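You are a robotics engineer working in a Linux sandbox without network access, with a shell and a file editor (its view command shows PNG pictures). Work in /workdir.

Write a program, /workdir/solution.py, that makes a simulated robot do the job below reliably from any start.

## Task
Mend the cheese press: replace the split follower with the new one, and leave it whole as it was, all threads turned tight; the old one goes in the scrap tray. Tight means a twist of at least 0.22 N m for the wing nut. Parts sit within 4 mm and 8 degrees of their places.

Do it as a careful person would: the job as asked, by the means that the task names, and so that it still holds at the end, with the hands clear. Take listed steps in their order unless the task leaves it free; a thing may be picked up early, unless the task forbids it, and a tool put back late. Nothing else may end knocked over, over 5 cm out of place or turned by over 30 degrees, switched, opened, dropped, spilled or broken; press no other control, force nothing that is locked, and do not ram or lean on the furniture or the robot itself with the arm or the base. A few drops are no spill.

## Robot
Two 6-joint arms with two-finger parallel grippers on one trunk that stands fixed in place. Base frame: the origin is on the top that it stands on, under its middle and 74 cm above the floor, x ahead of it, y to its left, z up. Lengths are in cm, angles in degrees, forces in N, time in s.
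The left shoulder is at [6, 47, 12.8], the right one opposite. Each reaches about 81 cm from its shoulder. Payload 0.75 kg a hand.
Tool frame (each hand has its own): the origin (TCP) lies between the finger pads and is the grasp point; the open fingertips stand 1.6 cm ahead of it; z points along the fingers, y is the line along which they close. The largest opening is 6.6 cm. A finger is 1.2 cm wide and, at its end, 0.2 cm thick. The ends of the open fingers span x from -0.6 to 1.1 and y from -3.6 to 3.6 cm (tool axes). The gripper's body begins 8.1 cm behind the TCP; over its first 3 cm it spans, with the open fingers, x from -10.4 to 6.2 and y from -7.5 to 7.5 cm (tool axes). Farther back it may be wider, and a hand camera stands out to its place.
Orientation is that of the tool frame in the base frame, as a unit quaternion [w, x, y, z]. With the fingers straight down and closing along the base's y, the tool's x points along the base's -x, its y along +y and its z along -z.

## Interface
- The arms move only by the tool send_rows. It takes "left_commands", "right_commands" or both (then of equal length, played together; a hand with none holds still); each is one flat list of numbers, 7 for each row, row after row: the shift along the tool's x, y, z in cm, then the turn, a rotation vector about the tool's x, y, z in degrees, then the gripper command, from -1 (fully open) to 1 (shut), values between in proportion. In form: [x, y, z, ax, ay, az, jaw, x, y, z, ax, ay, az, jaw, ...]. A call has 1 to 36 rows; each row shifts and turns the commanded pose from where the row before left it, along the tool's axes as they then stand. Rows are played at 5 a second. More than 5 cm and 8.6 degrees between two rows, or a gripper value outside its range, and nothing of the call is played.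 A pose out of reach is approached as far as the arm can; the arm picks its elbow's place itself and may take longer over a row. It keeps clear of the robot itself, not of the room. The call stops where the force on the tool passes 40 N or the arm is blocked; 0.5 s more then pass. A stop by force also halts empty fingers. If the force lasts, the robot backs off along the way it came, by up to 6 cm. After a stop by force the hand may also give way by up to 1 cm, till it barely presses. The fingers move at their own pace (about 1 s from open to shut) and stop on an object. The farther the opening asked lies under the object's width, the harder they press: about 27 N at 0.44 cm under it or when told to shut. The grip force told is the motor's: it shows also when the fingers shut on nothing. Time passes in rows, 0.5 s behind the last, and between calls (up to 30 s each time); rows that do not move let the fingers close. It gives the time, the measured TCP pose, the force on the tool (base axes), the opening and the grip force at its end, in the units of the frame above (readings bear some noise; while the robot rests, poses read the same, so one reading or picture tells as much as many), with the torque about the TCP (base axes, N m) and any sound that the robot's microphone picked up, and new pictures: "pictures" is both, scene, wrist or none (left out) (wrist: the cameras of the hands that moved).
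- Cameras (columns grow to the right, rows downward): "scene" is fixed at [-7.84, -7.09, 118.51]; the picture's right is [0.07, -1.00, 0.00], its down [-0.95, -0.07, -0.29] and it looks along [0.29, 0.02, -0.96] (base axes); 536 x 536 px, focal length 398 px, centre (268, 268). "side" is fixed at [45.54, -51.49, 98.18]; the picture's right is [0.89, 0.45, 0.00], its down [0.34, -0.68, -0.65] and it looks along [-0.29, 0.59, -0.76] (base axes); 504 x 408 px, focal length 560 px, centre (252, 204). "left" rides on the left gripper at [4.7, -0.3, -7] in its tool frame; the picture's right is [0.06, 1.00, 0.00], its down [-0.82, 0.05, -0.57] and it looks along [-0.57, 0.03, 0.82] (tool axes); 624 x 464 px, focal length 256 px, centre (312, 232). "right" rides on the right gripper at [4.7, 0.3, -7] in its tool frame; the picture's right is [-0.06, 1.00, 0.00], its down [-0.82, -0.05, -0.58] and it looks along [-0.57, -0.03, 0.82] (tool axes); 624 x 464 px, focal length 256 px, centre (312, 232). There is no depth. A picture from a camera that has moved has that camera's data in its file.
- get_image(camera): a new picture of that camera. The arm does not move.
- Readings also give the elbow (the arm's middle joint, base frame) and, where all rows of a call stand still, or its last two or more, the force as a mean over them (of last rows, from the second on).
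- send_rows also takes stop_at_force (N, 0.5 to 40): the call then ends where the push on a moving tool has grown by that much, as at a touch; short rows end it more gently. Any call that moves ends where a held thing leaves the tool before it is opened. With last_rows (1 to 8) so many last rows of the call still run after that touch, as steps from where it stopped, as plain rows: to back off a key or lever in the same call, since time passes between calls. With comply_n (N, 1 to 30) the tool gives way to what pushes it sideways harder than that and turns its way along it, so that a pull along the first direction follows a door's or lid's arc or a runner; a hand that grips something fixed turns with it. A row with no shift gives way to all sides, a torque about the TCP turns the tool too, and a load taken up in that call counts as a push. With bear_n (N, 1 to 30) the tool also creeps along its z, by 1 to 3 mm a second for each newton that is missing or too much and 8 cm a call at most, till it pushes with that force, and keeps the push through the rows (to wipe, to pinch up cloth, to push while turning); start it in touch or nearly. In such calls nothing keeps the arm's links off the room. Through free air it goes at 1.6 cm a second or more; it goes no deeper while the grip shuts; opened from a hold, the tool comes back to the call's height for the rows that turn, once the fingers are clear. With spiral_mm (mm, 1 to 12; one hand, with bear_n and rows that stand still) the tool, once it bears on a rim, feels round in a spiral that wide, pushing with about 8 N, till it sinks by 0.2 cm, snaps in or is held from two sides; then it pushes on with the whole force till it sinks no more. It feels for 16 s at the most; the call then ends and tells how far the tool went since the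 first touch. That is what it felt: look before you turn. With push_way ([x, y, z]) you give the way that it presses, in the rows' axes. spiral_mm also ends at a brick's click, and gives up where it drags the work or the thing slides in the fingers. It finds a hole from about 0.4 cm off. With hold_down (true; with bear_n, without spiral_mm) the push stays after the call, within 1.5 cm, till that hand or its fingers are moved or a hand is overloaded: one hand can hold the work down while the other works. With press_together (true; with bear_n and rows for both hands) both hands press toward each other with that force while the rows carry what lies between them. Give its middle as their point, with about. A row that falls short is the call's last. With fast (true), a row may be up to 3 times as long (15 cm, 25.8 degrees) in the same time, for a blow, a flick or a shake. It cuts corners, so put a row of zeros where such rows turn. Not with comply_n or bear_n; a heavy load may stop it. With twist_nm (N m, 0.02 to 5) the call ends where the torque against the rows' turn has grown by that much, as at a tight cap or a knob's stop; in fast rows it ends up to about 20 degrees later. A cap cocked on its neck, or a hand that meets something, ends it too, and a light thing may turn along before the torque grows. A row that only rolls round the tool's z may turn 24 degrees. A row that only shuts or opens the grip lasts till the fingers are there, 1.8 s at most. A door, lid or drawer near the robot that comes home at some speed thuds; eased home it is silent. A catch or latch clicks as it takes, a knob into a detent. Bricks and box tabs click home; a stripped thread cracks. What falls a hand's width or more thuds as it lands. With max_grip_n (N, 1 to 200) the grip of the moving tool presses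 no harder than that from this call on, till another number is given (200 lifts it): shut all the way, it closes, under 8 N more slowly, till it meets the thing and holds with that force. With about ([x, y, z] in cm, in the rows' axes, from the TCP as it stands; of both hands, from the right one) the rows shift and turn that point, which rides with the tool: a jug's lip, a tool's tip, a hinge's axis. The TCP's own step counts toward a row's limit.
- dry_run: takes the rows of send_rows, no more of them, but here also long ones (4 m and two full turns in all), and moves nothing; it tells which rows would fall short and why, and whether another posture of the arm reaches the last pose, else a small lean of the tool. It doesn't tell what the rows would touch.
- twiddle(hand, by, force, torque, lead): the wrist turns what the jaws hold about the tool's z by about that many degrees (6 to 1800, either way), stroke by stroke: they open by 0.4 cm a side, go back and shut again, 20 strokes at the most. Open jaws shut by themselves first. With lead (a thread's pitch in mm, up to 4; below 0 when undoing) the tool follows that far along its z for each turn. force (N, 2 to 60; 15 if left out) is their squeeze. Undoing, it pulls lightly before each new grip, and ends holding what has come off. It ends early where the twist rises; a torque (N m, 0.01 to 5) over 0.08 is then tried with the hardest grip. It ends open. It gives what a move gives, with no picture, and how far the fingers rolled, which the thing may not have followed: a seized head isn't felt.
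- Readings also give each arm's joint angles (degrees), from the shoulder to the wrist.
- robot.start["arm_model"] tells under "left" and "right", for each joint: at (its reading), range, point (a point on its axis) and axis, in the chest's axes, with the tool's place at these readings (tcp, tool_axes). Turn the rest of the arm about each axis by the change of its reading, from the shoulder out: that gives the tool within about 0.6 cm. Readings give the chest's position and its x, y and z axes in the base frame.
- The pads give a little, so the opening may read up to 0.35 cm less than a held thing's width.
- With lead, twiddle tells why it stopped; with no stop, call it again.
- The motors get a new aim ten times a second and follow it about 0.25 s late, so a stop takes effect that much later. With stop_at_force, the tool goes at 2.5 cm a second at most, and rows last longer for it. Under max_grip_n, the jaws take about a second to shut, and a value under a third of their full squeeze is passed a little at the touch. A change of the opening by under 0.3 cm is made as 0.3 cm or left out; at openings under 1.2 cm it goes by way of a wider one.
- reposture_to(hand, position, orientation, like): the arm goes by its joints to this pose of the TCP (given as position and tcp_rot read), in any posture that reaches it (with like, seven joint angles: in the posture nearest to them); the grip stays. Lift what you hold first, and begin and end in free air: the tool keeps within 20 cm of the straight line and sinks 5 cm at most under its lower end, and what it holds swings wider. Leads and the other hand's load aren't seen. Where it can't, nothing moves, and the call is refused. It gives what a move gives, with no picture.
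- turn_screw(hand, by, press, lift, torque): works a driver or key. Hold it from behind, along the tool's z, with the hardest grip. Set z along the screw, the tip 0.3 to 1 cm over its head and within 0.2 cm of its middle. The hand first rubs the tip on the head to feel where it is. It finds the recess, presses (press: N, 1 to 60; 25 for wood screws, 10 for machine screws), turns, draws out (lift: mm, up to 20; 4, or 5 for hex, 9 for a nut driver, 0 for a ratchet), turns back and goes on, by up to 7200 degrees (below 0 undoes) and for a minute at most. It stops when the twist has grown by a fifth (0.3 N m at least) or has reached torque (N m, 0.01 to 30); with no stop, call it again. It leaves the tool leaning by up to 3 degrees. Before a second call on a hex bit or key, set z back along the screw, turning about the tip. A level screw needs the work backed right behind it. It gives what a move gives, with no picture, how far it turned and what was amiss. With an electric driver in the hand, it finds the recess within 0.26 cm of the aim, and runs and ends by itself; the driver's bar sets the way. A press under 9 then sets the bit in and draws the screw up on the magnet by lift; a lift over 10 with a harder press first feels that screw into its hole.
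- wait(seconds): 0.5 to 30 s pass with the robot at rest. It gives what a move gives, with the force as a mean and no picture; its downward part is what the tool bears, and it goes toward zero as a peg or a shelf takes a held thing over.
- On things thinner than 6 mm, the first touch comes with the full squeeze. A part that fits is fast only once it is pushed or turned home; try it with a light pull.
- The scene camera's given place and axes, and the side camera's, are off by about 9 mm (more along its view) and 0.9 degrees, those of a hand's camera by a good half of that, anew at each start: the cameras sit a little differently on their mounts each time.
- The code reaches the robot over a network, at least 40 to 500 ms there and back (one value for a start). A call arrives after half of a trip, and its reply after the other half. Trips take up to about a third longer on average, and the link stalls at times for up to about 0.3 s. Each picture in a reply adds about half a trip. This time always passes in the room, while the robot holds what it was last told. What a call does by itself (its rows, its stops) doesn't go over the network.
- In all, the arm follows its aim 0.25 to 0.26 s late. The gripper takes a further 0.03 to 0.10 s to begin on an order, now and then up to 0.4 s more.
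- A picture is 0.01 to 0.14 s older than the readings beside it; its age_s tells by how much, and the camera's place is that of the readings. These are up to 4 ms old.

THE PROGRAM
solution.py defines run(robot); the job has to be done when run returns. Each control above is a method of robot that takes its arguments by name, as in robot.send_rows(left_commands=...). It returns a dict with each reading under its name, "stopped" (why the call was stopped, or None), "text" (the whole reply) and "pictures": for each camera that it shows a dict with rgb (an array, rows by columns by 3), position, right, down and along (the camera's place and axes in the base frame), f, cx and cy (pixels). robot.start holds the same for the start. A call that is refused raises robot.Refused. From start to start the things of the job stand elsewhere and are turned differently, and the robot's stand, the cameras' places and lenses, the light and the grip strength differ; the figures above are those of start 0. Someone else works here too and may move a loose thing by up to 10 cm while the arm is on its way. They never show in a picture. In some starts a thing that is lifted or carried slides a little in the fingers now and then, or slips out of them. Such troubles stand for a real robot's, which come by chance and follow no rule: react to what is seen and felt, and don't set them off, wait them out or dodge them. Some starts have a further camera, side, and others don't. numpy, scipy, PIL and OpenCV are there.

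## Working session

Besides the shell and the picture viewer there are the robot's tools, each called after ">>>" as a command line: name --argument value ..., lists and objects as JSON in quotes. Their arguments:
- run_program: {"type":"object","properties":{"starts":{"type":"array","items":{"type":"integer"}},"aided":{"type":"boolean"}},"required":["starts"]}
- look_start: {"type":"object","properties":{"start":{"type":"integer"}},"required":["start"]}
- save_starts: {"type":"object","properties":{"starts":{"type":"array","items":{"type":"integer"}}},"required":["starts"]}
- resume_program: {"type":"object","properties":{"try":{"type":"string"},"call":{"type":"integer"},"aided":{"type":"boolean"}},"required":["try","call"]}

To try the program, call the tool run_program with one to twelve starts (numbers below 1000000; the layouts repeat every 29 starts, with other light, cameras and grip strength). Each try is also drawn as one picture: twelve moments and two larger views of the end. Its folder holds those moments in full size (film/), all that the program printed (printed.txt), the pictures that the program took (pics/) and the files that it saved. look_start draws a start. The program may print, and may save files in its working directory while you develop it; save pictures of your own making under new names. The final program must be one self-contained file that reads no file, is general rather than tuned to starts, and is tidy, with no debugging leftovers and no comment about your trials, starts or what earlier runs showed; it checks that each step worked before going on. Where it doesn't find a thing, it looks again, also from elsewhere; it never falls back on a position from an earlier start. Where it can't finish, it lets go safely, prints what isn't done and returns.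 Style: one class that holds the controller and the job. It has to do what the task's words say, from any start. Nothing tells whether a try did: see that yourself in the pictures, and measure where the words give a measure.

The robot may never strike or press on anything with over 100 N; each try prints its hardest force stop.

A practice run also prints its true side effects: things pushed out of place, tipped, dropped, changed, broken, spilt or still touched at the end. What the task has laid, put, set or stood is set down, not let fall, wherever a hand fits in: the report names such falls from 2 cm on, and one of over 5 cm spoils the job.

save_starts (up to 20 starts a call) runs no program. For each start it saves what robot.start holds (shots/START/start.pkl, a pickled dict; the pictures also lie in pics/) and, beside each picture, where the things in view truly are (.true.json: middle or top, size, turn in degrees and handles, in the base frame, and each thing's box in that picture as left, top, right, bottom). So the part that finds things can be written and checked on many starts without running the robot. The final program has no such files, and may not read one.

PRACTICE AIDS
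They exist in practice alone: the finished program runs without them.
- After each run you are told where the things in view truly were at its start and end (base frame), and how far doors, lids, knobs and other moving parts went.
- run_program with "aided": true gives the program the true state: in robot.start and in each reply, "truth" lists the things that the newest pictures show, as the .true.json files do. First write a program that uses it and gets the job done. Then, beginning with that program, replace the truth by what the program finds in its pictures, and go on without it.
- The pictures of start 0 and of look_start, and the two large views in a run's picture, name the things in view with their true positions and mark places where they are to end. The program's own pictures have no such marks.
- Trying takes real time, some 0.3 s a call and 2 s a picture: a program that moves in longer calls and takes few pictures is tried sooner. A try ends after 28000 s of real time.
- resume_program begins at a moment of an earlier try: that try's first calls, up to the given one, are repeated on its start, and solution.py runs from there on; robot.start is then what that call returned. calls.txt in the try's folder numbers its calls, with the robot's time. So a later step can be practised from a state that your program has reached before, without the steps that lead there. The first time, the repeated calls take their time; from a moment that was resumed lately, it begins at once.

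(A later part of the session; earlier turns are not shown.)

```bash
cd /workdir && ls -la . src dev runs && cat src/a_head.py
```

```text
.:
total 40
drwxr-xr-x  8 agent agent 4096 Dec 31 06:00 .
drwxr-xr-x 22 root  root  4096 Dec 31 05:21 ..
drwxr-xr-x  2 agent agent 4096 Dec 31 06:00 dev
drwxr-xr-x  2 agent agent 4096 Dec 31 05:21 pics
drwxr-xr-x 11 agent agent 4096 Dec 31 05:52 runs
drwxr-xr-x 31 agent agent 4096 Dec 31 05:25 shots
-rw-r--r--  1 agent agent 6162 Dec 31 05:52 solution.py
drwxr-xr-x  2 agent agent 4096 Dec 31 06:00 src
drwxr-xr-x  3 agent agent 4096 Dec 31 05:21 start0

dev:
total 84
drwxr-xr-x 2 agent agent 4096 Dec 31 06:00 .
drwxr-xr-x 8 agent agent 4096 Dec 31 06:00 ..
-rw-r--r-- 1 agent agent  925 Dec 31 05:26 e1.py
-rw-r--r-- 1 agent agent  872 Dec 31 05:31 e2.py
-rw-r--r-- 1 agent agent 1292 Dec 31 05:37 e3.py
-rw-r--r-- 1 agent agent 1653 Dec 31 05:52 e4.py
-rw-r--r-- 1 agent agent 4509 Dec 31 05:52 exp_base.py
-rw-r--r-- 1 agent agent 3634 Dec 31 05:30 fing0.py
-rw-r--r-- 1 agent agent 1347 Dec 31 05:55 fing1.py
-rw-r--r-- 1 agent agent 1274 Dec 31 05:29 lv.py
-rw-r--r-- 1 agent agent  922 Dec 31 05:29 mont.py
-rw-r--r-- 1 agent agent  871 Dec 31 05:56 t0.py
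-rw-r--r-- 1 agent agent 1554 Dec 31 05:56 t1.py
-rw-r--r-- 1 agent agent 1795 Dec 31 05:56 t2.py
-rw-r--r-- 1 agent agent 1719 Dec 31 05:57 t3.py
-rw-r--r-- 1 agent agent  666 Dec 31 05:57 t4.py
-rw-r--r-- 1 agent agent 1071 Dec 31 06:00 t5.py
-rw-r--r-- 1 agent agent 8325 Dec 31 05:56 v0.py

runs:
total 44
drwxr-xr-x 11 agent agent 4096 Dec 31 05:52 .
drwxr-xr-x  8 agent agent 4096 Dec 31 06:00 ..
drwxr-xr-x  4 agent agent 4096 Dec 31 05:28 003_start9
drwxr-xr-x  4 agent agent 4096 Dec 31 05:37 004_start9
drwxr-xr-x  4 agent agent 4096 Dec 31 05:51 005_start9
drwxr-xr-x  4 agent agent 4096 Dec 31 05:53 006_start0
drwxr-xr-x  4 agent agent 4096 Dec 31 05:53 006_start10
drwxr-xr-x  4 agent agent 4096 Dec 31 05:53 006_start18
drwxr-xr-x  4 agent agent 4096 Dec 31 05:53 006_start2
drwxr-xr-x  4 agent agent 4096 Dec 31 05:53 006_start21
drwxr-xr-x  4 agent agent 4096 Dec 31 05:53 006_start5

src:
total 40
drwxr-xr-x 2 agent agent  4096 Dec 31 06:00 .
drwxr-xr-x 8 agent agent  4096 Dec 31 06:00 ..
-rw-r--r-- 1 agent agent 12896 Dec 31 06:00 a_head.py
-rw-r--r-- 1 agent agent  7493 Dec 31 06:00 b_model.py
-rw-r--r-- 1 agent agent  7914 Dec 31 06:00 c_see.py
"""Mend the cheese press: swap its split follower for the new one.

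The wing nuts, the bar and the pusher block are set down on the table, the
split follower goes into the scrap tray, and the press is built up again round
the new one.

Arms, cameras and parts form one model with a common Kalman filter. Each picture
corrects it: the model's outlines are fitted to the edges seen. That yields the
parts' places, how they sit in the fingers, and the errors of the arms' joints
and the cameras' mounts. Lengths are in cm; poses are 4 x 4 matrices.
"""
import itertools
from types import SimpleNamespace

import cv2
import numpy as np
from scipy import ndimage
from scipy.spatial import ConvexHull
from scipy.spatial.transform import Rotation

DEG = np.pi / 180
inv = np.linalg.inv
norm = np.linalg.norm

# The robot.
HANDS = ("left", "right")
JOINTS = [0, 1, 3, 4, 5, 6]  # which of the seven readings are real joints
STICTION = np.array([0.2, 0.4, 0.4, 0.15, 0.25, 0.25]) * DEG  # how far each joint trails its aim
JOINT_ERROR = np.array([0.8, 0.6, 0.8, 2.5, 2.5, 2.5]) * DEG
FULL_OPENING = 6.6
FINGERTIP = np.array([0.42, 0.0, 1.62])  # middle of the fingertips in the tool frame
HAND_LENGTH = 20.0  # wrist to TCP
WRIST_REACH = 58.6  # shoulder to wrist with the elbow still bent
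TRAVEL_HEIGHT = 24.5  # a TCP this high carries any part over the press
FINGERS_DOWN = np.diag([-1.0, 1.0, -1.0, 1.0])

# The press. Its x runs along the bar; a part's origin is the middle of its foot.
NUTS = ("first nut", "second nut")
FOLLOWERS = ("split follower", "new follower")
SEATS = {
    "pan": (0, 0, 3.0), "mould": (0, 0, 3.4), "split follower": (0, 0, 9.0),
    "new follower": (0, 0, 9.0), "block": (0, 0, 10.2), "bar": (0, 0, 15.2),
    "first nut": (10, 0, 17.0), "second nut": (-10, 0, 17.0),
}
STUD_TOP = 18.5
THREAD_START = 17.75  # height of a nut that sits loose on its stud
THREAD_PITCH = 0.125
TIGHT_TORQUE = 0.45  # N m as read, which includes the wrist's friction

# Colours (RGB) in a picture exposed for the table top.
COLOURS = {
    "table": (200, 140, 85), "pale": (285, 240, 170), "wood": (232, 162, 92),
    "white": (280, 258, 228), "steel": (215, 198, 170), "dark": (100, 80, 60),
    "hole": (95, 62, 38), "brass": (160, 112, 40), "red": (205, 62, 52),
    "black": (38, 34, 30),
}
SHADES = np.array([0.0, -0.24, -0.75])  # log brightness of a top, a flank and a bore


# --------------------------------------------------------------------- poses

def rigid(shift=(0, 0, 0), turn=(0, 0, 0)):
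    pose = np.eye(4)
    pose[:3, :3] = cv2.Rodrigues(np.array(turn, float))[0]
    pose[:3, 3] = shift
    return pose


def upright(point, yaw=0.0):
    return rigid(point, (0, 0, yaw * DEG))


def carry(pose, points):
    return np.asarray(points, float) @ pose[:3, :3].T + pose[:3, 3]


def unit(vectors):
    return vectors / (norm(vectors, axis=-1, keepdims=True) + 1e-12)


def wrap(angle, period=360.0):
    return (angle + period / 2) % period - period / 2


def bearing(vector):
    return np.arctan2(vector[1], vector[0]) / DEG


def yaw_of(pose):
    return bearing(pose[:2, 0])


def tilt_of(pose):
    return np.arccos(np.clip(pose[2, 2], -1, 1)) / DEG


def turn_of(pose):
    return Rotation.from_matrix(pose[:3, :3]).as_rotvec()


def adjoint(pose):
    """Maps a small shift and turn in the pose's own axes to a twist in the base frame."""
    axes = pose[:3, :3]
    return np.block([[axes, np.cross(pose[:3, 3], axes.T).T], [np.zeros((3, 3)), axes]])


def spread(shift, turn):
    """Standard deviations of a pose, from cm and degrees (one number or three each)."""
    return np.r_[np.broadcast_to(shift, 3), np.broadcast_to(turn, 3) * DEG]


def lattice(*axes):
    return np.stack(np.meshgrid(*axes, indexing="ij"), -1).reshape(-1, len(axes)).astype(float)


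def steps(extent, step):
    """Evenly spaced values from -extent to extent."""
    return np.arange(-int(extent / step), int(extent / step) + 1) * step


# -------------------------------------------------------------------- solids

def prism(colour, corners, traced=True):
    """A convex solid. Only the outlines of traced solids are sought in pictures."""
    corners = np.array(corners, float)
    planes = np.unique(ConvexHull(corners).equations.round(6), axis=0)
    on = abs(corners @ planes[:, :3].T + planes[:, 3]) < 1e-4
    lines = [(corners[i], corners[j]) for i, j in itertools.combinations(range(len(corners)), 2)
             if (on[i] & on[j]).sum() > 1]
    return SimpleNamespace(colour=colour, traced=traced, planes=planes, lines=lines)


def box(colour, x, y, z, traced=True):
    return prism(colour, lattice(x, y, z), traced)


def drum(colour, radius, z, bore=0.0, at=(0, 0), traced=True):
    """An upright cylinder or tube."""
    return SimpleNamespace(colour=colour, traced=traced, planes=None, radius=radius, bore=bore,
                           z=np.array(z, float), at=np.array(at, float))


def finger_solids(opening):
    end = [(0.94, 0, 1.62), (-0.1, 0, 1.62), (0.94, 0.05, 1.62), (-0.1, 0.05, 1.62)]
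    waist = [(1.48, 0.18, -1), (-0.9, 0.18, -1), (1.48, 1.1, -1), (-0.9, 1.1, -1)]
    root = [(2.6, 0.3, -5), (-2.3, 0.3, -5), (3.1, 4.5, -5), (-2.3, 4.5, -5)]
    return [prism("black", [(x, side * (opening / 2 + y), z) for x, y, z in corners], traced)
            for side in (1, -1) for corners, traced in ((end + waist, True), (waist + root, False))]


WING = [(0.62, 0.45), (0.62, 1.2), (1.5, 2.3), (1.85, 2.45), (2.2, 2.1), (2.1, 1.45), (1.3, 0.6)]
NUT = [drum("brass", 0.9, (0, 1.2), 0.43)] + [
    prism("brass", [(side * x, y, z) for x, z in WING for y in (-0.2, 0.2)]) for side in (1, -1)]
SOLIDS = {
    "post": [drum("black", 2.2, (0, 75), traced=False), drum("black", 5.2, (0, 7), traced=False)],
    "tray": [box("red", (-8, 8), (-8, 8), (0, 2.5))],
    "base": [box("pale", (-12.5, 12.5), (-8, 8), (0, 2.9))]
    + [drum("hole", 0.35, (3, 3.9), at=at) for at in lattice((-5.07, 5.07), (-5.07, 5.07))]
    + [drum("steel", 0.4, (3, STUD_TOP - 0.08), at=(x, 0)) for x in (-10, 10)],
    "pan": [drum("steel", 6.6, (0, 1.6), 6.2), drum("dark", 6.2, (0, 0.4), traced=False)],
    "mould": [drum("white", 5.6, (0, 8), 5.2), drum("dark", 5.2, (0, 5.5), traced=False),
              drum("pale", 4.9, (0, 5.6), traced=False)],
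    "split follower": [drum("dark", 5, (0, 1.2)), drum("dark", 1, (1.2, 3.1))],
    "new follower": [drum("pale", 5, (0, 1.2)), drum("pale", 1, (1.2, 3.1))],
    "block": [drum("wood", 2.4, (0, 5))],
    "bar": [box("wood", (-12.2, 12.2), (-1.6, 1.6), (0, 1.8))]
    + [drum("hole", 0.6, (1.79, 1.81), at=(x, 0)) for x in (-10, 10)],
    "first nut": NUT,
    "second nut": NUT,
}


def handling(length, breadth, height, tips, width, opening, entry, round_):
    """A part's size; the fingertips' height over its foot, the width gripped and the opening
    to come with; and the height over the table at which its foot enters the press."""
    return SimpleNamespace(length=length, breadth=breadth, height=height, tips=tips, width=width,
                           opening=opening, entry=entry, round=round_)


PARTS = {
    **dict.fromkeys(NUTS, handling(4.4, 1.8, 2.5, 0.3, 1.8, 4.4, STUD_TOP, False)),
    **dict.fromkeys(FOLLOWERS, handling(10, 10, 3.1, 1.6, 2.0, 5.0, 11.4, True)),
    "bar": handling(24.4, 3.2, 1.8, 0.35, 3.2, 5.6, STUD_TOP, False),
    "block": handling(4.8, 4.8, 5.0, 3.0, 4.8, FULL_OPENING, 12.1, True),
}
TONES = np.log(np.array(list(COLOURS.values())) + 15.0)


def strike(solid, origin, ways):
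    """Where rays first meet a solid: the distance, and the face as an index into SHADES."""
    if solid.planes is not None:
        facing = ways @ solid.planes[:, :3].T + 1e-12
        cuts = -(solid.planes[:, :3] @ origin + solid.planes[:, 3]) / facing
        entries = np.where(facing < 0, cuts, -np.inf)
        near, far = entries.max(1), np.where(facing > 0, cuts, np.inf).min(1)
        face = (solid.planes[entries.argmax(1), 2] < 0.6).astype(int)
    else:
        offset = origin[:2] - solid.at
        flat = (ways[:, :2] ** 2).sum(1) + 1e-12
        middle = -ways[:, :2] @ offset / flat
        outer, inner = (np.sqrt(np.maximum(middle ** 2 - (offset @ offset - r * r) / flat, 0))
                        for r in (solid.radius, solid.bore))
        ends = (solid.z[:, None] - origin[2]) / (ways[:, 2] + 1e-12)
        near, far = np.maximum(ends.min(0), middle - outer), np.minimum(ends.max(0), middle + outer)
        in_bore = abs(near - middle) < inner
        face = np.where(in_bore, 2, near != ends.min(0))
        near = np.where(in_bore, middle + inner, near)
    return np.where((near < far) & (near > 0), near, np.inf), face


def outline(solid, eye, spacing):
    """Points and tangents on a solid's edges and flanks, `spacing` radians apart as seen from `eye`."""
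    points, tangents = [], []
    if solid.planes is not None:
        lines = solid.lines
    else:
        lines = []
        offset = eye[:2] - solid.at
        if norm(offset) > solid.radius:
            for side in (1, -1):
                angle = bearing(offset) * DEG + side * np.arccos(solid.radius / norm(offset))
                foot = solid.at + solid.radius * np.array([np.cos(angle), np.sin(angle)])
                lines.append([np.r_[foot, z] for z in solid.z])
        for radius, z in zip((solid.radius, solid.radius, solid.bore), solid.z[[0, 1, 1]]):
            if radius:
                count = np.clip(2 * np.pi * radius / spacing / norm(np.r_[offset, eye[2] - z]), 8, 90)
                angle = np.linspace(0, 2 * np.pi, int(count), endpoint=False)
                cos, sin = np.cos(angle), np.sin(angle)
                points.append(np.c_[solid.at + radius * np.c_[cos, sin], np.full_like(cos, z)])
                tangents.append(np.c_[-sin, cos, np.zeros_like(cos)])
    for a, b in lines:
        count = int(np.clip(norm(b - a) / spacing / norm((a + b) / 2 - eye), 1, 40))
        points.append(a + (np.arange(count)[:, None] + 0.5) / count * (b - a))
        tangents.append(np.tile(unit(b - a), (count, 1)))
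    return np.vstack(points), np.vstack(tangents)


# ------------------------------------------------------------------ pictures

def camera_pose(picture):
    axes = np.array([picture["right"], picture["down"], picture["along"]]).T
    return rigid(picture["position"], Rotation.from_matrix(axes).as_rotvec())


def make_view(camera, picture):
    image = cv2.GaussianBlur(np.asarray(picture["rgb"], np.float32), (0, 0), 0.8) + 15
    return SimpleNamespace(eye=camera + " eye", image=image, tones=np.log(image), focal=picture["f"],
                           centre=np.array([picture["cx"], picture["cy"]]) - 0.5,
                           size=np.array(image.shape[1::-1]))


def sample(image, pixels):
    """The image's colours at an (n, m, 2) array of pixels."""
    return cv2.remap(image, pixels.astype(np.float32), None, cv2.INTER_LINEAR,
                     borderMode=cv2.BORDER_REPLICATE)


def inside(view, pixels, margin=4):
    return ((pixels > margin) & (pixels < view.size - 1 - margin)).all(-1)


def subset(edges, keep):
    return SimpleNamespace(**{key: value[keep] for key, value in vars(edges).items()})


def nearest_edges(view, edges, reach):
    """Seeks across each outline point, within its `reach` in pixels, the step in colour that
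    the model expects. Returns the distances in pixels and weights, 0 where there is none."""
    along = steps(reach.max() + 2.5, 0.5)
    line = np.sqrt(sample(view.image, edges.pixel[:, None] + along[:, None] * edges.normal[:, None]))
    change = 2 * (line[:, 4:] - line[:, :-4]) / line.mean(1, keepdims=True)
    rise = (change * unit(edges.step)[:, None]).sum(2)
    along = along[3:-3]
    before, peak, after = rise[:, :-2], rise[:, 1:-1], rise[:, 2:]
    expected = 0.5 * norm(edges.step, axis=1)[:, None]
    found = (peak >= before) & (peak >= after) & (peak > 0.03 + 0.12 * expected) & (abs(along) < reach[:, None])
    merit = found * np.minimum(peak, 1.5 * expected) * np.exp(-(along / reach[:, None]) ** 2)
    best = np.arange(len(reach)), merit.argmax(1)
    curve = np.maximum(2 * peak[best] - before[best] - after[best], 1e-6)
    distance = along[best[1]] + 0.25 * (after[best] - before[best]) / curve
    return np.where(found[best], distance, 0), found[best] * np.minimum(peak[best] / 0.3, 1)


def likeness(view, edges, pixels, gap):
    """How well the picture shows the outline at each of many places (n, points, 2), up to 1."""
    weigh = np.array([[0.4, 0.4, 0.4], [4, -4, 0], [0, 3, -3]], np.float32).T  # hue counts most
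    ahead = sample(view.tones, pixels + gap * edges.normal)
    behind = sample(view.tones, pixels - gap * edges.normal)
    seen, expected = (ahead - behind) @ weigh, edges.step @ weigh
    agreement = 2 * (seen * expected).sum(2) / ((seen ** 2).sum(2) + (expected ** 2).sum(1))
    return (np.maximum(agreement, 0) ** 2 * inside(view, pixels)).mean(1)
```

```bash
cd /workdir && cat src/b_model.py
```

```text
class PressMender:
    """The controller and the job."""

    def __init__(self, robot):
        self.robot = robot
        start = robot.start
        chest = np.eye(4)
        chest[:3, :3], chest[:3, 3] = np.array(start["chest axes"]).T, start["chest position"]
        self.arms = {hand: self.describe_arm(start["arm_model"][hand], chest) for hand in HANDS}
        names = [hand + tail for hand in HANDS for tail in (" arm", "", " eye")] + ["scene eye", *SOLIDS]
        self.nodes = {name: SimpleNamespace(parent=None, local=np.eye(4), solids=[],
                                            slot=slice(6 * i, 6 * i + 6))
                      for i, name in enumerate(names)}
        self.covariance = 1e-10 * np.eye(6 * len(names))
        self.ground = None
        self.read(start)
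        self.place("post", None, np.eye(4), spread(0.01, 0.01))
        self.place("scene eye", None, camera_pose(start["pictures"]["scene"]), spread((1, 1, 2), 0.8))
        for hand in HANDS:
            mount = inv(self.pose(hand + " arm")) @ camera_pose(start["pictures"][hand])
            self.loosen(hand + " arm", JOINT_ERROR)
            self.place(hand, hand + " arm", np.eye(4), spread(0.08, 0.2))
            self.place(hand + " eye", hand, mount, spread(0.6, 0.35))

    # ------------------------------------------------------------ kinematics

    @staticmethod
    def describe_arm(model, chest):
        tool = rigid(model["tcp"], Rotation.from_matrix(np.array(model["tool_axes"]).T).as_rotvec())
        points = carry(chest, np.array(model["point"])[JOINTS])
        rest = np.array(model["at"])[JOINTS] * DEG
        return SimpleNamespace(
            points=points, axes=unit(np.array(model["axis"])[JOINTS] @ chest[:3, :3].T), rest=rest,
            tool=chest @ tool, shoulder=points[1], angles=rest, errors=np.zeros(6), lag=np.zeros(6),
            aim=rest, jaw=-1.0, opening=FULL_OPENING, force=np.zeros(3), twist=0.0)

    def forward(self, hand, angles):
        """The tool's pose at these joint angles, and each joint's twist in the base frame."""
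        arm = self.arms[hand]
        pose, axes, points = np.eye(4), [], []
        for axis, point, angle in zip(arm.axes, arm.points, angles - arm.rest):
            axes.append(pose[:3, :3] @ axis)
            points.append(carry(pose, point))
            joint = rigid(turn=axis * angle)
            joint[:3, 3] = point - joint[:3, :3] @ point
            pose = pose @ joint
        return pose @ arm.tool, np.c_[np.cross(points, axes), axes].T

    def inverse(self, hand, goal, angles):
        """The joint angles near `angles` that give the tool this pose."""
        for _ in range(12):
            pose, twists = self.forward(hand, angles)
            gap = inv(pose) @ goal
            change = np.linalg.lstsq(twists, adjoint(pose) @ np.r_[gap[:3, 3], turn_of(gap)], rcond=1e-5)[0]
            angles = angles + np.clip(change, -0.2, 0.2)
            if abs(change).max() < 1e-4:
                break
        return angles

    def read(self, reply):
        for hand, arm in self.arms.items():
            w, x, y, z = reply[hand + "_tcp_rot"]
            pose = rigid(reply[hand + "_position"], Rotation.from_quat([x, y, z, w]).as_rotvec())
            angles = self.inverse(hand, pose, np.array(reply[hand + "_joint angles"])[JOINTS] * DEG)
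            # What the joint errors don't explain holds only near the posture where it was seen.
            kept = np.exp(-norm((angles - arm.angles) / np.array([25, 25, 25, 25, 25, 90]) / DEG))
            tool = self.nodes[hand]
            tool.local = rigid(kept * tool.local[:3, 3], kept * turn_of(tool.local))
            self.covariance[tool.slot] *= kept
            self.covariance[:, tool.slot] *= kept
            self.loosen(hand, np.sqrt(1 - kept ** 2) * spread(0.08, 0.2))
            arm.angles, arm.opening = angles, reply[hand + "_gripper_width"]
            arm.force, arm.twist = np.array(reply[hand + "_wrist_force"]), reply[hand + "_ft_torque"][2]
        return reply

    # ------------------------------------------------------------- the model

    def pose(self, name):
        """Where a hand, camera or part truly is, as far as known."""
        if name is None:
            return np.eye(4)
        if name.endswith(" arm"):
            arm = self.arms[name.split()[0]]
            return self.forward(name.split()[0], arm.angles + arm.errors)[0]
        return self.pose(self.nodes[name].parent) @ self.nodes[name].local

    def position(self, name):
        return self.pose(name)[:3, 3]

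    def sensitivity(self, name):
        """A node's twist in the base frame for a change in each of the filter's states."""
        if name is None:
            return np.zeros((6, len(self.covariance)))
        node = self.nodes[name]
        twists = self.sensitivity(node.parent)
        if name.endswith(" arm"):
            arm = self.arms[name.split()[0]]
            twists[:, node.slot] = self.forward(name.split()[0], arm.angles + arm.errors)[1]
        else:
            twists[:, node.slot] = adjoint(self.pose(name))
        return twists

    def family(self, name):
        """A node and all that rides on it."""
        return [name] + [member for child, node in self.nodes.items() if node.parent == name
                         for member in self.family(child)]

    def loosen(self, name, deviations):
        slot = self.nodes[name].slot
        self.covariance[slot, slot] += np.diag(deviations ** 2)

    def place(self, name, parent, local, deviations):
        """Sets a node anew, forgetting what was known of it."""
        node = self.nodes[name]
        node.parent, node.local, node.solids = parent, local, SOLIDS.get(name, [])
        self.covariance[node.slot] = self.covariance[:, node.slot] = 0
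        self.loosen(name, deviations)

    def hand_on(self, name, parent, deviations):
        """Lets a part ride on another parent from where it now is."""
        node, pose = self.nodes[name], self.pose(name)
        change = np.eye(len(self.covariance))
        change[node.slot] = inv(adjoint(pose)) @ (self.sensitivity(name) - self.sensitivity(parent))
        self.covariance = change @ self.covariance @ change.T
        node.parent, node.local = parent, inv(self.pose(parent)) @ pose
        self.loosen(name, deviations)

    def correct(self, change):
        for name, node in self.nodes.items():
            if name.endswith(" arm"):
                arm = self.arms[name.split()[0]]
                arm.errors = arm.errors + change[node.slot]
            else:
                node.local = node.local @ rigid(change[node.slot][:3], change[node.slot][3:])

    def assume(self, name, local, deviations):
        """Tells the filter how a part must sit on its parent, and how strictly in each direction."""
        node = self.nodes[name]
        gap = inv(node.local) @ local
        gain = self.covariance[:, node.slot] @ inv(self.covariance[node.slot, node.slot] + np.diag(deviations ** 2))
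        self.correct(gain @ np.r_[gap[:3, 3], turn_of(gap)])
        self.covariance = self.covariance - gain @ self.covariance[node.slot]

    def snapshot(self):
        return ([vars(item).copy() for item in (*self.nodes.values(), *self.arms.values())],
                self.covariance.copy())

    def restore(self, snapshot):
        for item, fields in zip((*self.nodes.values(), *self.arms.values()), snapshot[0]):
            vars(item).update(fields)
        self.covariance = snapshot[1].copy()
```

```bash
cd /workdir && cat src/c_see.py; cat dev/t5.py
```

```text
    # ---------------------------------------------------------------- seeing

    def picture(self, camera):
        for hand in HANDS:
            self.nodes[hand].solids = finger_solids(self.arms[hand].opening) if hand == camera else []
        return make_view(camera, self.robot.get_image(camera=camera)["pictures"][camera])

    def project(self, view, points):
        seen = carry(inv(self.pose(view.eye)), points)
        return seen[..., :2] / np.maximum(seen[..., 2:], 1e-3) * view.focal + view.centre

    def rays(self, view, pixels):
        return unit(np.c_[(pixels - view.centre) / view.focal, np.ones(len(pixels))]
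                    @ self.pose(view.eye)[:3, :3].T)

    def render(self, view, pixels, names):
        """The distance and tone that the model shows at these pixels; the table lies behind all."""
        eye, ways = self.position(view.eye), self.rays(view, pixels)
        depth, tone = np.full(len(ways), np.inf), np.tile(TONES[0], (len(ways), 1))
        for name in names:
            back = inv(self.pose(name))
            for solid in self.nodes[name].solids:
                distance, face = strike(solid, carry(back, eye), ways @ back[:3, :3].T)
                nearer = distance < depth
                depth[nearer] = distance[nearer]
                shade = SHADES[face[nearer], None] * (solid.colour not in ("black", "brass"))
                tone[nearer] = TONES[list(COLOURS).index(solid.colour)] + shade
        return depth, tone

    def edges(self, view, names, hiding=None, spacing=4):
        """The points of these things' outlines that a view should show."""
        eye = self.position(view.eye)
        points, tangents, owners = [np.zeros((0, 3))], [np.zeros((0, 3))], []
        for name in names:
            pose = self.pose(name)
            for solid in self.nodes[name].solids:
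                if solid.traced:
                    point, tangent = outline(solid, carry(inv(pose), eye), spacing / view.focal)
                    points.append(carry(pose, point))
                    tangents.append(tangent @ pose[:3, :3].T)
                    owners += [name] * len(point)
        point = np.vstack(points)
        pixel = self.project(view, point)
        normal = unit(self.project(view, point + 0.01 * np.vstack(tangents)) - pixel) @ [[0, 1], [-1, 0]]
        edges = subset(SimpleNamespace(point=point, pixel=pixel, normal=normal, owner=np.array(owners, str)),
                       inside(view, pixel))
        probes = np.vstack([edges.pixel + side * edges.normal for side in (0, 1.5, -1.5)])
        depth, tone = self.render(view, probes, hiding or list(self.nodes))
        count = len(edges.pixel)
        edges.step = tone[count:2 * count] - tone[2 * count:]
        shown = depth[:count] > norm(edges.point - eye, axis=1) - 0.01
        return subset(edges, shown & (norm(edges.step, axis=1) > 0.15))

    def slopes(self, view, edges):
        """How far each outline point moves across itself, in pixels, for a change in each state."""
        eye = self.pose(view.eye)
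        seen = carry(inv(eye), edges.point)
        across = edges.normal * view.focal / seen[:, 2:]
        gradient = np.c_[across, -(across * seen[:, :2]).sum(1) / seen[:, 2]] @ eye[:3, :3].T
        per_twist = np.c_[gradient, np.cross(edges.point, gradient)]
        slopes = -per_twist @ self.sensitivity(view.eye)
        for name in set(edges.owner):
            own = edges.owner == name
            slopes[own] += per_twist[own] @ self.sensitivity(name)
        return slopes

    def fit(self, view, names=None):
        """Corrects the model by a picture. Returns the share of each thing's outline that was found."""
        names = names or list(self.nodes)
        prior, total = inv(self.covariance), np.zeros(len(self.covariance))
        for limit in (14, 8, 5, 3, 3):
            edges = self.edges(view, names)
            if not len(edges.point):
                return {}
            slopes = self.slopes(view, edges)
            reach = np.clip(3 * np.sqrt(((slopes @ self.covariance) * slopes).sum(1)), 3, limit)
            distance, strength = nearest_edges(view, edges, reach)
            miss = distance
            for scale in np.geomspace(1, 0.22, 6):
                weighted = slopes.T * (strength / 4 / (1 + (miss / (scale * reach)) ** 2) ** 2)
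                information = weighted @ slopes + prior
                change = np.linalg.solve(information, weighted @ distance - prior @ total)
                miss = distance - slopes @ change
            self.correct(change)
            total += change
        covariance = inv(information)
        self.covariance = (covariance + covariance.T) / 2
        found = (strength > 0) & (abs(miss) < 1.2)
        weight = np.minimum(norm(edges.step, axis=1), 0.8)
        return {str(name): np.average(found[edges.owner == name], weights=weight[edges.owner == name])
                for name in set(edges.owner)}

    def lock_on(self, view, names, moves):
        """Tries many rigid moves of an outline, and lets the filter account for the best one."""
        edges = self.edges(view, names, spacing=10)
        if len(edges.point) < 10:
            return
        pixels = self.project(view, np.array([carry(move, edges.point) for move in moves]))
        distance = ((pixels[likeness(view, edges, pixels, 3).argmax()] - edges.pixel) * edges.normal).sum(1)
        slopes = self.slopes(view, edges)
        self.correct(np.linalg.solve(slopes.T @ slopes + 100 * inv(self.covariance), slopes.T @ distance))

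    def calibrate_camera(self, hand, view):
        """Finds how a hand's camera sits on its mount, from the fingers in its picture."""
        before = self.snapshot()
        shifts = lattice(steps(1.8, 0.15), steps(1.8, 0.15), steps(1.8, 0.25)) @ self.pose(view.eye)[:3, :3].T
        self.lock_on(view, [hand], [rigid(shift) for shift in shifts])
        if self.fit(view, [hand]).get(hand, 0) > 0.7:
            return True
        self.restore(before)
        return False

    def candidates(self, view, name, places, yaws, count=4):
        """The likeliest upright poses of a thing, with all that rides on it, among these places and yaws."""
        node, family, scores = self.nodes[name], self.family(name), []
        local, middle = node.local, places.mean(0)
        for yaw in yaws:
            node.local = inv(self.pose(node.parent)) @ upright(middle, yaw)
            edges = self.edges(view, family, family, spacing=6)
            edges = subset(edges, slice(None, None, len(edges.point) // 90 + 1))
            pixels = self.project(view, edges.point + (places - middle)[:, None])
            scores.append(likeness(view, edges, pixels, 2.5) if len(edges.point) else np.zeros(len(places)))
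        node.local = local
        best, poses = np.max(scores, 0), []
        for _ in range(count):
            index = best.argmax()
            if best[index] > 0:
                poses.append((upright(places[index], yaws[np.argmax(scores, 0)[index]]), best[index]))
            best[norm(places - places[index], axis=1) < 4] = 0
        return poses

    def find(self, view, name):
        """Seeks the press, the tray or a follower all over the table."""
        places = lattice(np.arange(-35, 50, 0.8), steps(44, 0.8), [0])
        places = places[inside(view, self.project(view, places))]
        yaws = np.arange(0, {"base": 180, "tray": 90}.get(name, 1), 7.5)
        before = self.snapshot()
        self.place(name, None, np.eye(4), spread(1, 1))
        self.DBG = found = self.candidates(view, name, places, yaws)
        for pose, score in found:
            self.restore(before)
            self.place(name, None, pose, spread((10, 10, 0.01), (0.02, 0.02, 10)))
            self.DBG2 = self.fit(view, self.family(name))
            if self.DBG2.get(name, 0) > 0.45:
                return True
        self.restore(before)
        return False

import pickle,json,time,sys
exec(''.join(open(f'../src/{n}.py').read() for n in('a_head','b_model','c_see')))
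np.set_printoptions(precision=2,suppress=True,linewidth=170)
for r in range(29):
    s=pickle.load(open(f'../shots/{r}/start.pkl','rb'));T={x['name']:x for x in json.load(open(f'../shots/{r}/pics/000_scene.true.json'))['things']}
    J=PressMender(SimpleNamespace(start=s,get_image=lambda camera:s));t=time.time();line=f'{r:2d} '
    for h in HANDS:
        v=J.picture(h);ok=J.calibrate_camera(h,v);line+='%d %.2f '%(ok,J.fit(v,[h]).get(h,0))
    v=J.picture('scene')
    for n in SEATS:
        if n!='new follower': J.place(n,'base',rigid(SEATS[n]),spread(.05,.2))
    for n,k in(('base','press base'),('tray','scrap'),('new follower','new follower')):
        ok=J.find(v,n);c=T[k].get('centre',T[k].get('top'))
        line+=f"| {ok:d} {np.array([x[1] for x in J.DBG[:2]])} {J.DBG2.get(n,0):.2f} d={norm(J.position(n)[:2]-c[:2]):.1f} "+(f"{wrap(yaw_of(J.pose(n))-T[k]['yaw'],90):.0f} " if n!='new follower' else '')
    print(line,'%.1fs'%(time.time()-t))
```

```bash
cd /workdir && cat dev/exp_base.py; cat dev/e4.py; cat dev/lv.py
```

```text
import numpy as np, pickle, time
from scipy.spatial.transform import Rotation as Rot
def q2R(q): return Rot.from_quat([q[1],q[2],q[3],q[0]]).as_matrix()
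def down(yaw):
    # yaw: direction (deg) in which the camera looks; tool x = -that
    return Rot.from_euler('z',yaw,degrees=True).as_matrix()@np.diag([-1.,1,-1])
class Ex:
    def __init__(s,robot):
        s.r=robot; s.last=robot.start; s.log=[]
        s.cmd={h:[np.array(s.last[h+'_position'],float),q2R(s.last[h+'_tcp_rot'])] for h in('left','right')}
        s.jaw={h:(-1. if s.last[h+'_finger_force']<3 else 1.) for h in('left','right')}
        s.truth=s.last.get('truth')
    def rec(s,tag,o,h=None,show=True):
        if 'left_position' in o: s.last=o
        if o.get('truth'): s.truth=o['truth']
        s.log.append((tag,{k:v for k,v in o.items()},{k:[v[0].copy(),v[1].copy()] for k,v in s.cmd.items()}))
        if h and show:
            p=np.array(o[h+'_position']);R=q2R(o[h+'_tcp_rot'])
            print(len(s.log)-1,tag,'t',o['clock'],'p',p,'p-cmd',np.round(p-s.cmd[h][0],2),'rot',np.round(Rot.from_matrix(R@s.cmd[h][1].T).as_rotvec(degrees=True),1),'F',o[h+'_wrist_force'],'T',o[h+'_ft_torque'],'w',o[h+'_gripper_width'],o[h+'_finger_force'],o['stopped'] or '')
        return o
    def go(s,h,p=None,R=None,jaw=None,step=2.5,rstep=7,hold=0,tag='go',**kw):
        p0,R0=s.cmd[h]
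        p=p0 if p is None else np.array(p,float); R=R0 if R is None else R
        if jaw is not None: s.jaw[h]=jaw
        rv=Rot.from_matrix(R0.T@R).as_rotvec(degrees=True)
        n=int(max(1,np.ceil(np.linalg.norm(p-p0)/step),np.ceil(np.linalg.norm(rv)/rstep)))
        rows=[];Rc=R0
        for i in range(n):
            rows.append(list(Rc.T@(p-p0)/n)+list(rv/n)+[s.jaw[h]]); Rc=Rc@Rot.from_rotvec(rv/n,degrees=True).as_matrix()
        rows+=[[0]*6+[s.jaw[h]]]*hold
        s.cmd[h]=[p.copy(),R.copy()]
        for k in range(0,len(rows),36):
            kk=dict(kw)
            if k+36<len(rows): kk.pop('pictures',None)
            o=s.r.send_rows(**{h+'_commands':[float(x) for r in rows[k:k+36] for x in r]},**kk)
            if o['stopped']: break
        return s.rec(tag,o,h)
    def rel(s,h,d,**kw): return s.go(h,s.cmd[h][0]+np.array(d,float),**kw)
    def things(s,name):
        t=s.truth['things'] if isinstance(s.truth,dict) else s.truth
        return [x for x in t if x['name']==name]
    def save(s): pickle.dump(s.log,open('log.pkl','wb'))
    def settle(s,h,p,n=3,tol=0.06):
        for i in range(n):
            d=np.array(p)-s.last[h+'_position']
            if np.linalg.norm(d)<tol: break
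            s.rel(h,d,tag='settle')
    def near(s,name,p):
        x=min(s.things(name),key=lambda x:np.linalg.norm(np.array(x['centre'])[:2]-np.array(p)[:2]))
        print('     ',name,x['centre'],'yaw',x['yaw'],'tilt',x['tilt'],x['foot_top_z'],'| base',s.things('press base')[0]['centre'],s.things('press base')[0]['yaw'])
        return x
    def extra(s,o):
        for l in o['text'].split('\n'):
            if not l.startswith(('left_','right_','chest','clock')): print('      >',l[:300])
    def travel(s,h,p,roll,C=np.eye(3),**kw):
        S=np.array([6,47. if h=='left' else -47.])
        p0=np.array(s.last[h+'_position']);R0=q2R(s.last[h+'_tcp_rot'])
        cyl=lambda p:np.array([np.hypot(*(p[:2]-S)),np.degrees(np.arctan2(p[1]-S[1],p[0]-S[0])),p[2]])
        a=cyl(p0);b=cyl(np.array(p,float));y0=np.degrees(np.arctan2(-R0[1,0],-R0[0,0]));r0=(y0-a[1]+180)%360-180
        C0=R0@down(y0).T;dC=Rot.from_matrix(C@C0.T).as_rotvec()
        n=int(max(2,np.ceil(max(np.linalg.norm([b[0]-a[0],b[2]-a[2],np.radians(b[1]-a[1])*max(a[0],b[0])])/3.5,abs(b[1]-a[1]+roll-r0)/8))))
        rows=[];pc,Rc=p0,R0
        for t in np.arange(1,n+1)/n:
            c=a+(b-a)*t;pn=np.array([S[0]+c[0]*np.cos(np.radians(c[1])),S[1]+c[0]*np.sin(np.radians(c[1])),c[2]]);Rn=Rot.from_rotvec(dC*t).as_matrix()@C0@down(c[1]+r0+(roll-r0)*t)
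            rows.append(list(Rc.T@(pn-pc))+list(Rot.from_matrix(Rc.T@Rn).as_rotvec(degrees=True))+[s.jaw[h]]);pc,Rc=pn,Rn
        s.cmd[h]=[pc,Rc]
        for k in range(0,len(rows),36):
            kk=dict(kw)
            if k+36<len(rows): kk.pop('pictures',None)
            o=s.r.send_rows(**{h+'_commands':[float(x) for r in rows[k:k+36] for x in r]},**kk)
            if o['stopped']: break
        return s.rec('travel',o,h)
def azim(h,p): return np.degrees(np.arctan2(p[1]-(47 if h=='left' else -47),p[0]-6))
def wrap(a): return (a+180)%360-180
def hand(p): return 'left' if p[1]>0 else 'right'
def run(robot):
    e=Ex(robot)
    try:
        home=lambda h:e.travel(h,[30,47 if h=='left' else -47,31],0)
        for h in('left','right'):
            if abs(e.last[h+'_position'][1])<44: home(h)
        e.rec('scene',robot.get_image(camera='scene'))
        b=e.things('press base')[0];c=np.array(b['centre']);H=hand(c)
        nuts=[np.array(x['centre']) for x in e.things('wing nut')];nf=np.array(e.things('new follower')[0]['centre'])
        for h in (H,'left' if H=='right' else 'right'):
            if h==H:
                e.travel(h,[c[0],c[1],29],0,pictures='wrist')
                r=(b['yaw']-azim(h,c)+90)%180-90
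                e.travel(h,[c[0],c[1],21.5],r,pictures='wrist')
                e.travel(h,[c[0],c[1],25],r-90*np.sign(r),pictures='wrist')
            else:
                e.travel(h,[17,10 if h=='left' else -10,29],0,pictures='wrist')
            for n in nuts:
                if hand(n)!=h: continue
                away=wrap(np.degrees(np.arctan2(n[1],n[0]))-azim(h,n)) if np.hypot(*n[:2])<18 else 0
                away=np.clip(away,-70,70)
                for r in (-90,0,90): e.travel(h,[n[0],n[1],24],away+r,pictures='wrist')
            if hand(nf)==h:
                e.rel(h,[0,0,2])
                e.travel(h,[nf[0],nf[1],26],0,pictures='wrist')
                if np.hypot(*nf[:2])>16 and min(np.hypot(*(n-nf)[:2]) for n in nuts)>14:
                    e.travel(h,[nf[0],nf[1],14],0,pictures='wrist')
                    e.travel(h,[nf[0],nf[1],7],0,pictures='wrist')
                    e.travel(h,[nf[0],nf[1],28],0)
            if h==H: e.rel(h,[0,0,3]);home(h)
    finally: e.save(); print(' '*3000)
import sys,glob,pickle,numpy as np,cv2
def load(run):
    d=sorted(glob.glob('/workdir/runs/'+run+'*'))[0]
    return pickle.load(open(d+'/log.pkl','rb'))
def grid(ims,cols,out='/tmp/a.png'):
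    w=max(i.shape[1] for i in ims);h=max(i.shape[0] for i in ims)
    m=np.zeros((h*((len(ims)+cols-1)//cols),w*min(cols,len(ims)),3),np.uint8)
    for k,i in enumerate(ims): m[h*(k//cols):h*(k//cols)+i.shape[0],w*(k%cols):w*(k%cols)+i.shape[1]]=i
    cv2.imwrite(out,m[...,::-1])
def zoom(im,sc=1,crop=None,txt=None):
    if crop: im=im[crop[1]:crop[3],crop[0]:crop[2]]
    im=cv2.resize(np.ascontiguousarray(im),None,fx=sc,fy=sc,interpolation=cv2.INTER_CUBIC if sc>=1 else cv2.INTER_AREA)
    if txt: cv2.putText(im,txt,(3,12),0,0.45,(0,255,0),1)
    return im
def proj(p,X):
    R=np.array([p['right'],p['down'],p['along']]);c=(np.asarray(X,float)-p['position'])@R.T
    return c[...,:2]/c[...,2:]*p['f']+[p['cx'],p['cy']]
if __name__=='__main__':
    L=load(sys.argv[1]);cols=int(sys.argv[2]); sc=float(sys.argv[3]); crop=eval(sys.argv[4]);ims=[]
    for a in sys.argv[5:]:
        i,*c=a.split(':');P=L[int(i)][1]['pictures']
        c=c[0] if c else [k for k in P if k in('left','right')][0]
        ims.append(zoom(P[c]['rgb'],sc,crop,a+' '+L[int(i)][0]))
    grid(ims,cols)
```

View /workdir/start0/pics/000_scene.png

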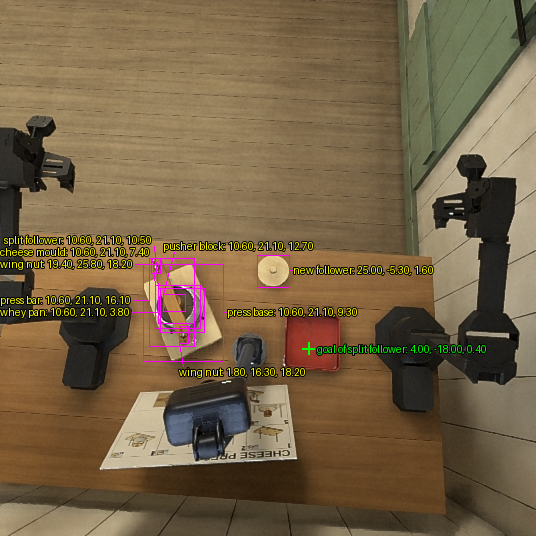

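View /workdir/start0/pics/000_side.png

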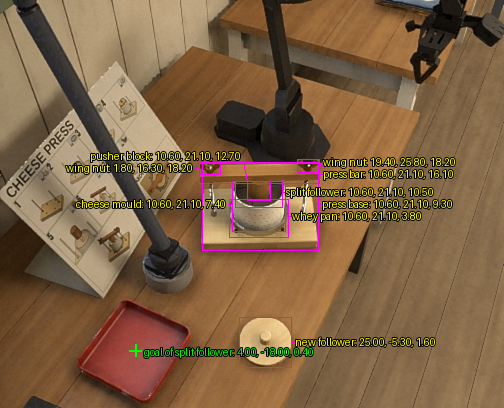

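```bash
cd /workdir && python3 -c "
import cv2,numpy as np
ims=[cv2.resize(cv2.imread(f'shots/{i}/pics/000_scene.png')[100:500,20:520],None,fx=0.62,fy=0.62,interpolation=cv2.INTER_AREA) for i in range(29)]
for i,m in enumerate(ims): cv2.putText(m,str(i),(3,15),0,0.6,(0,255,0),2)
ims.append(ims[0]*0)
cv2.imwrite('/tmp/a.png',np.vstack([np.hstack(ims[r*6:r*6+6]) for r in range(5)]))
"; cat shots/0/pics/000_scene.true.json | head -c 3500
```

```text
{"time_s": 0.0, "things": [{"name": "press base", "centre": [10.6, 21.1, 9.3], "size": [25.0, 16.0, 18.5], "yaw": 28.0, "tilt": 0, "foot_top_z": [0.0, 18.5], "box": [143, 264, 223, 361]}, {"name": "whey pan", "centre": [10.6, 21.1, 3.8], "size": [13.2, 13.2, 1.6], "yaw": 28.0, "tilt": 0, "foot_top_z": [3.0, 4.6], "box": [160, 288, 204, 332]}, {"name": "cheese mould", "centre": [10.6, 21.1, 7.4], "size": [11.2, 11.2, 8.0], "yaw": 28.0, "tilt": 0, "foot_top_z": [3.4, 11.4], "box": [155, 285, 200, 328]}, {"name": "new follower", "centre": [25.0, -5.3, 1.6], "size": [10.0, 10.0, 3.1], "yaw": -116.0, "tilt": 0, "foot_top_z": [0.0, 3.1], "box": [257, 255, 289, 287]}, {"name": "pusher block", "centre": [10.6, 21.1, 12.7], "size": [4.8, 4.8, 5.0], "yaw": 28.0, "tilt": 0, "foot_top_z": [10.2, 15.2], "box": [163, 294, 185, 311]}, {"name": "press bar", "centre": [10.6, 21.1, 16.1], "size": [24.4, 3.2, 1.8], "yaw": 28.0, "tilt": 0, "foot_top_z": [15.2, 17.0], "box": [149, 258, 194, 346]}, {"name": "wing nut", "centre": [1.8, 16.3, 18.2], "size": [4.4, 1.8, 2.5], "yaw": 28.0, "tilt": 0, "foot_top_z": [17.0, 19.4], "box": [179, 326, 188, 343]}, {"name": "wing nut", "centre": [19.4, 25.8, 18.2], "size": [4.4, 1.8, 2.5], "yaw": 28.0, "tilt": 0, "foot_top_z": [17.0, 19.4], "box": [151, 258, 160, 273]}, {"name": "split follower", "centre": [10.6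, 21.1, 10.5], "size": [10.0, 10.0, 3.1], "yaw": 28.0, "tilt": 0, "foot_top_z": [9.0, 12.1], "box": [158, 288, 194, 323]}, {"name": "scrap", "top": [4.0, -18.0, 0.4], "size": [15.4, 15.4], "yaw": 90.0}]}
```

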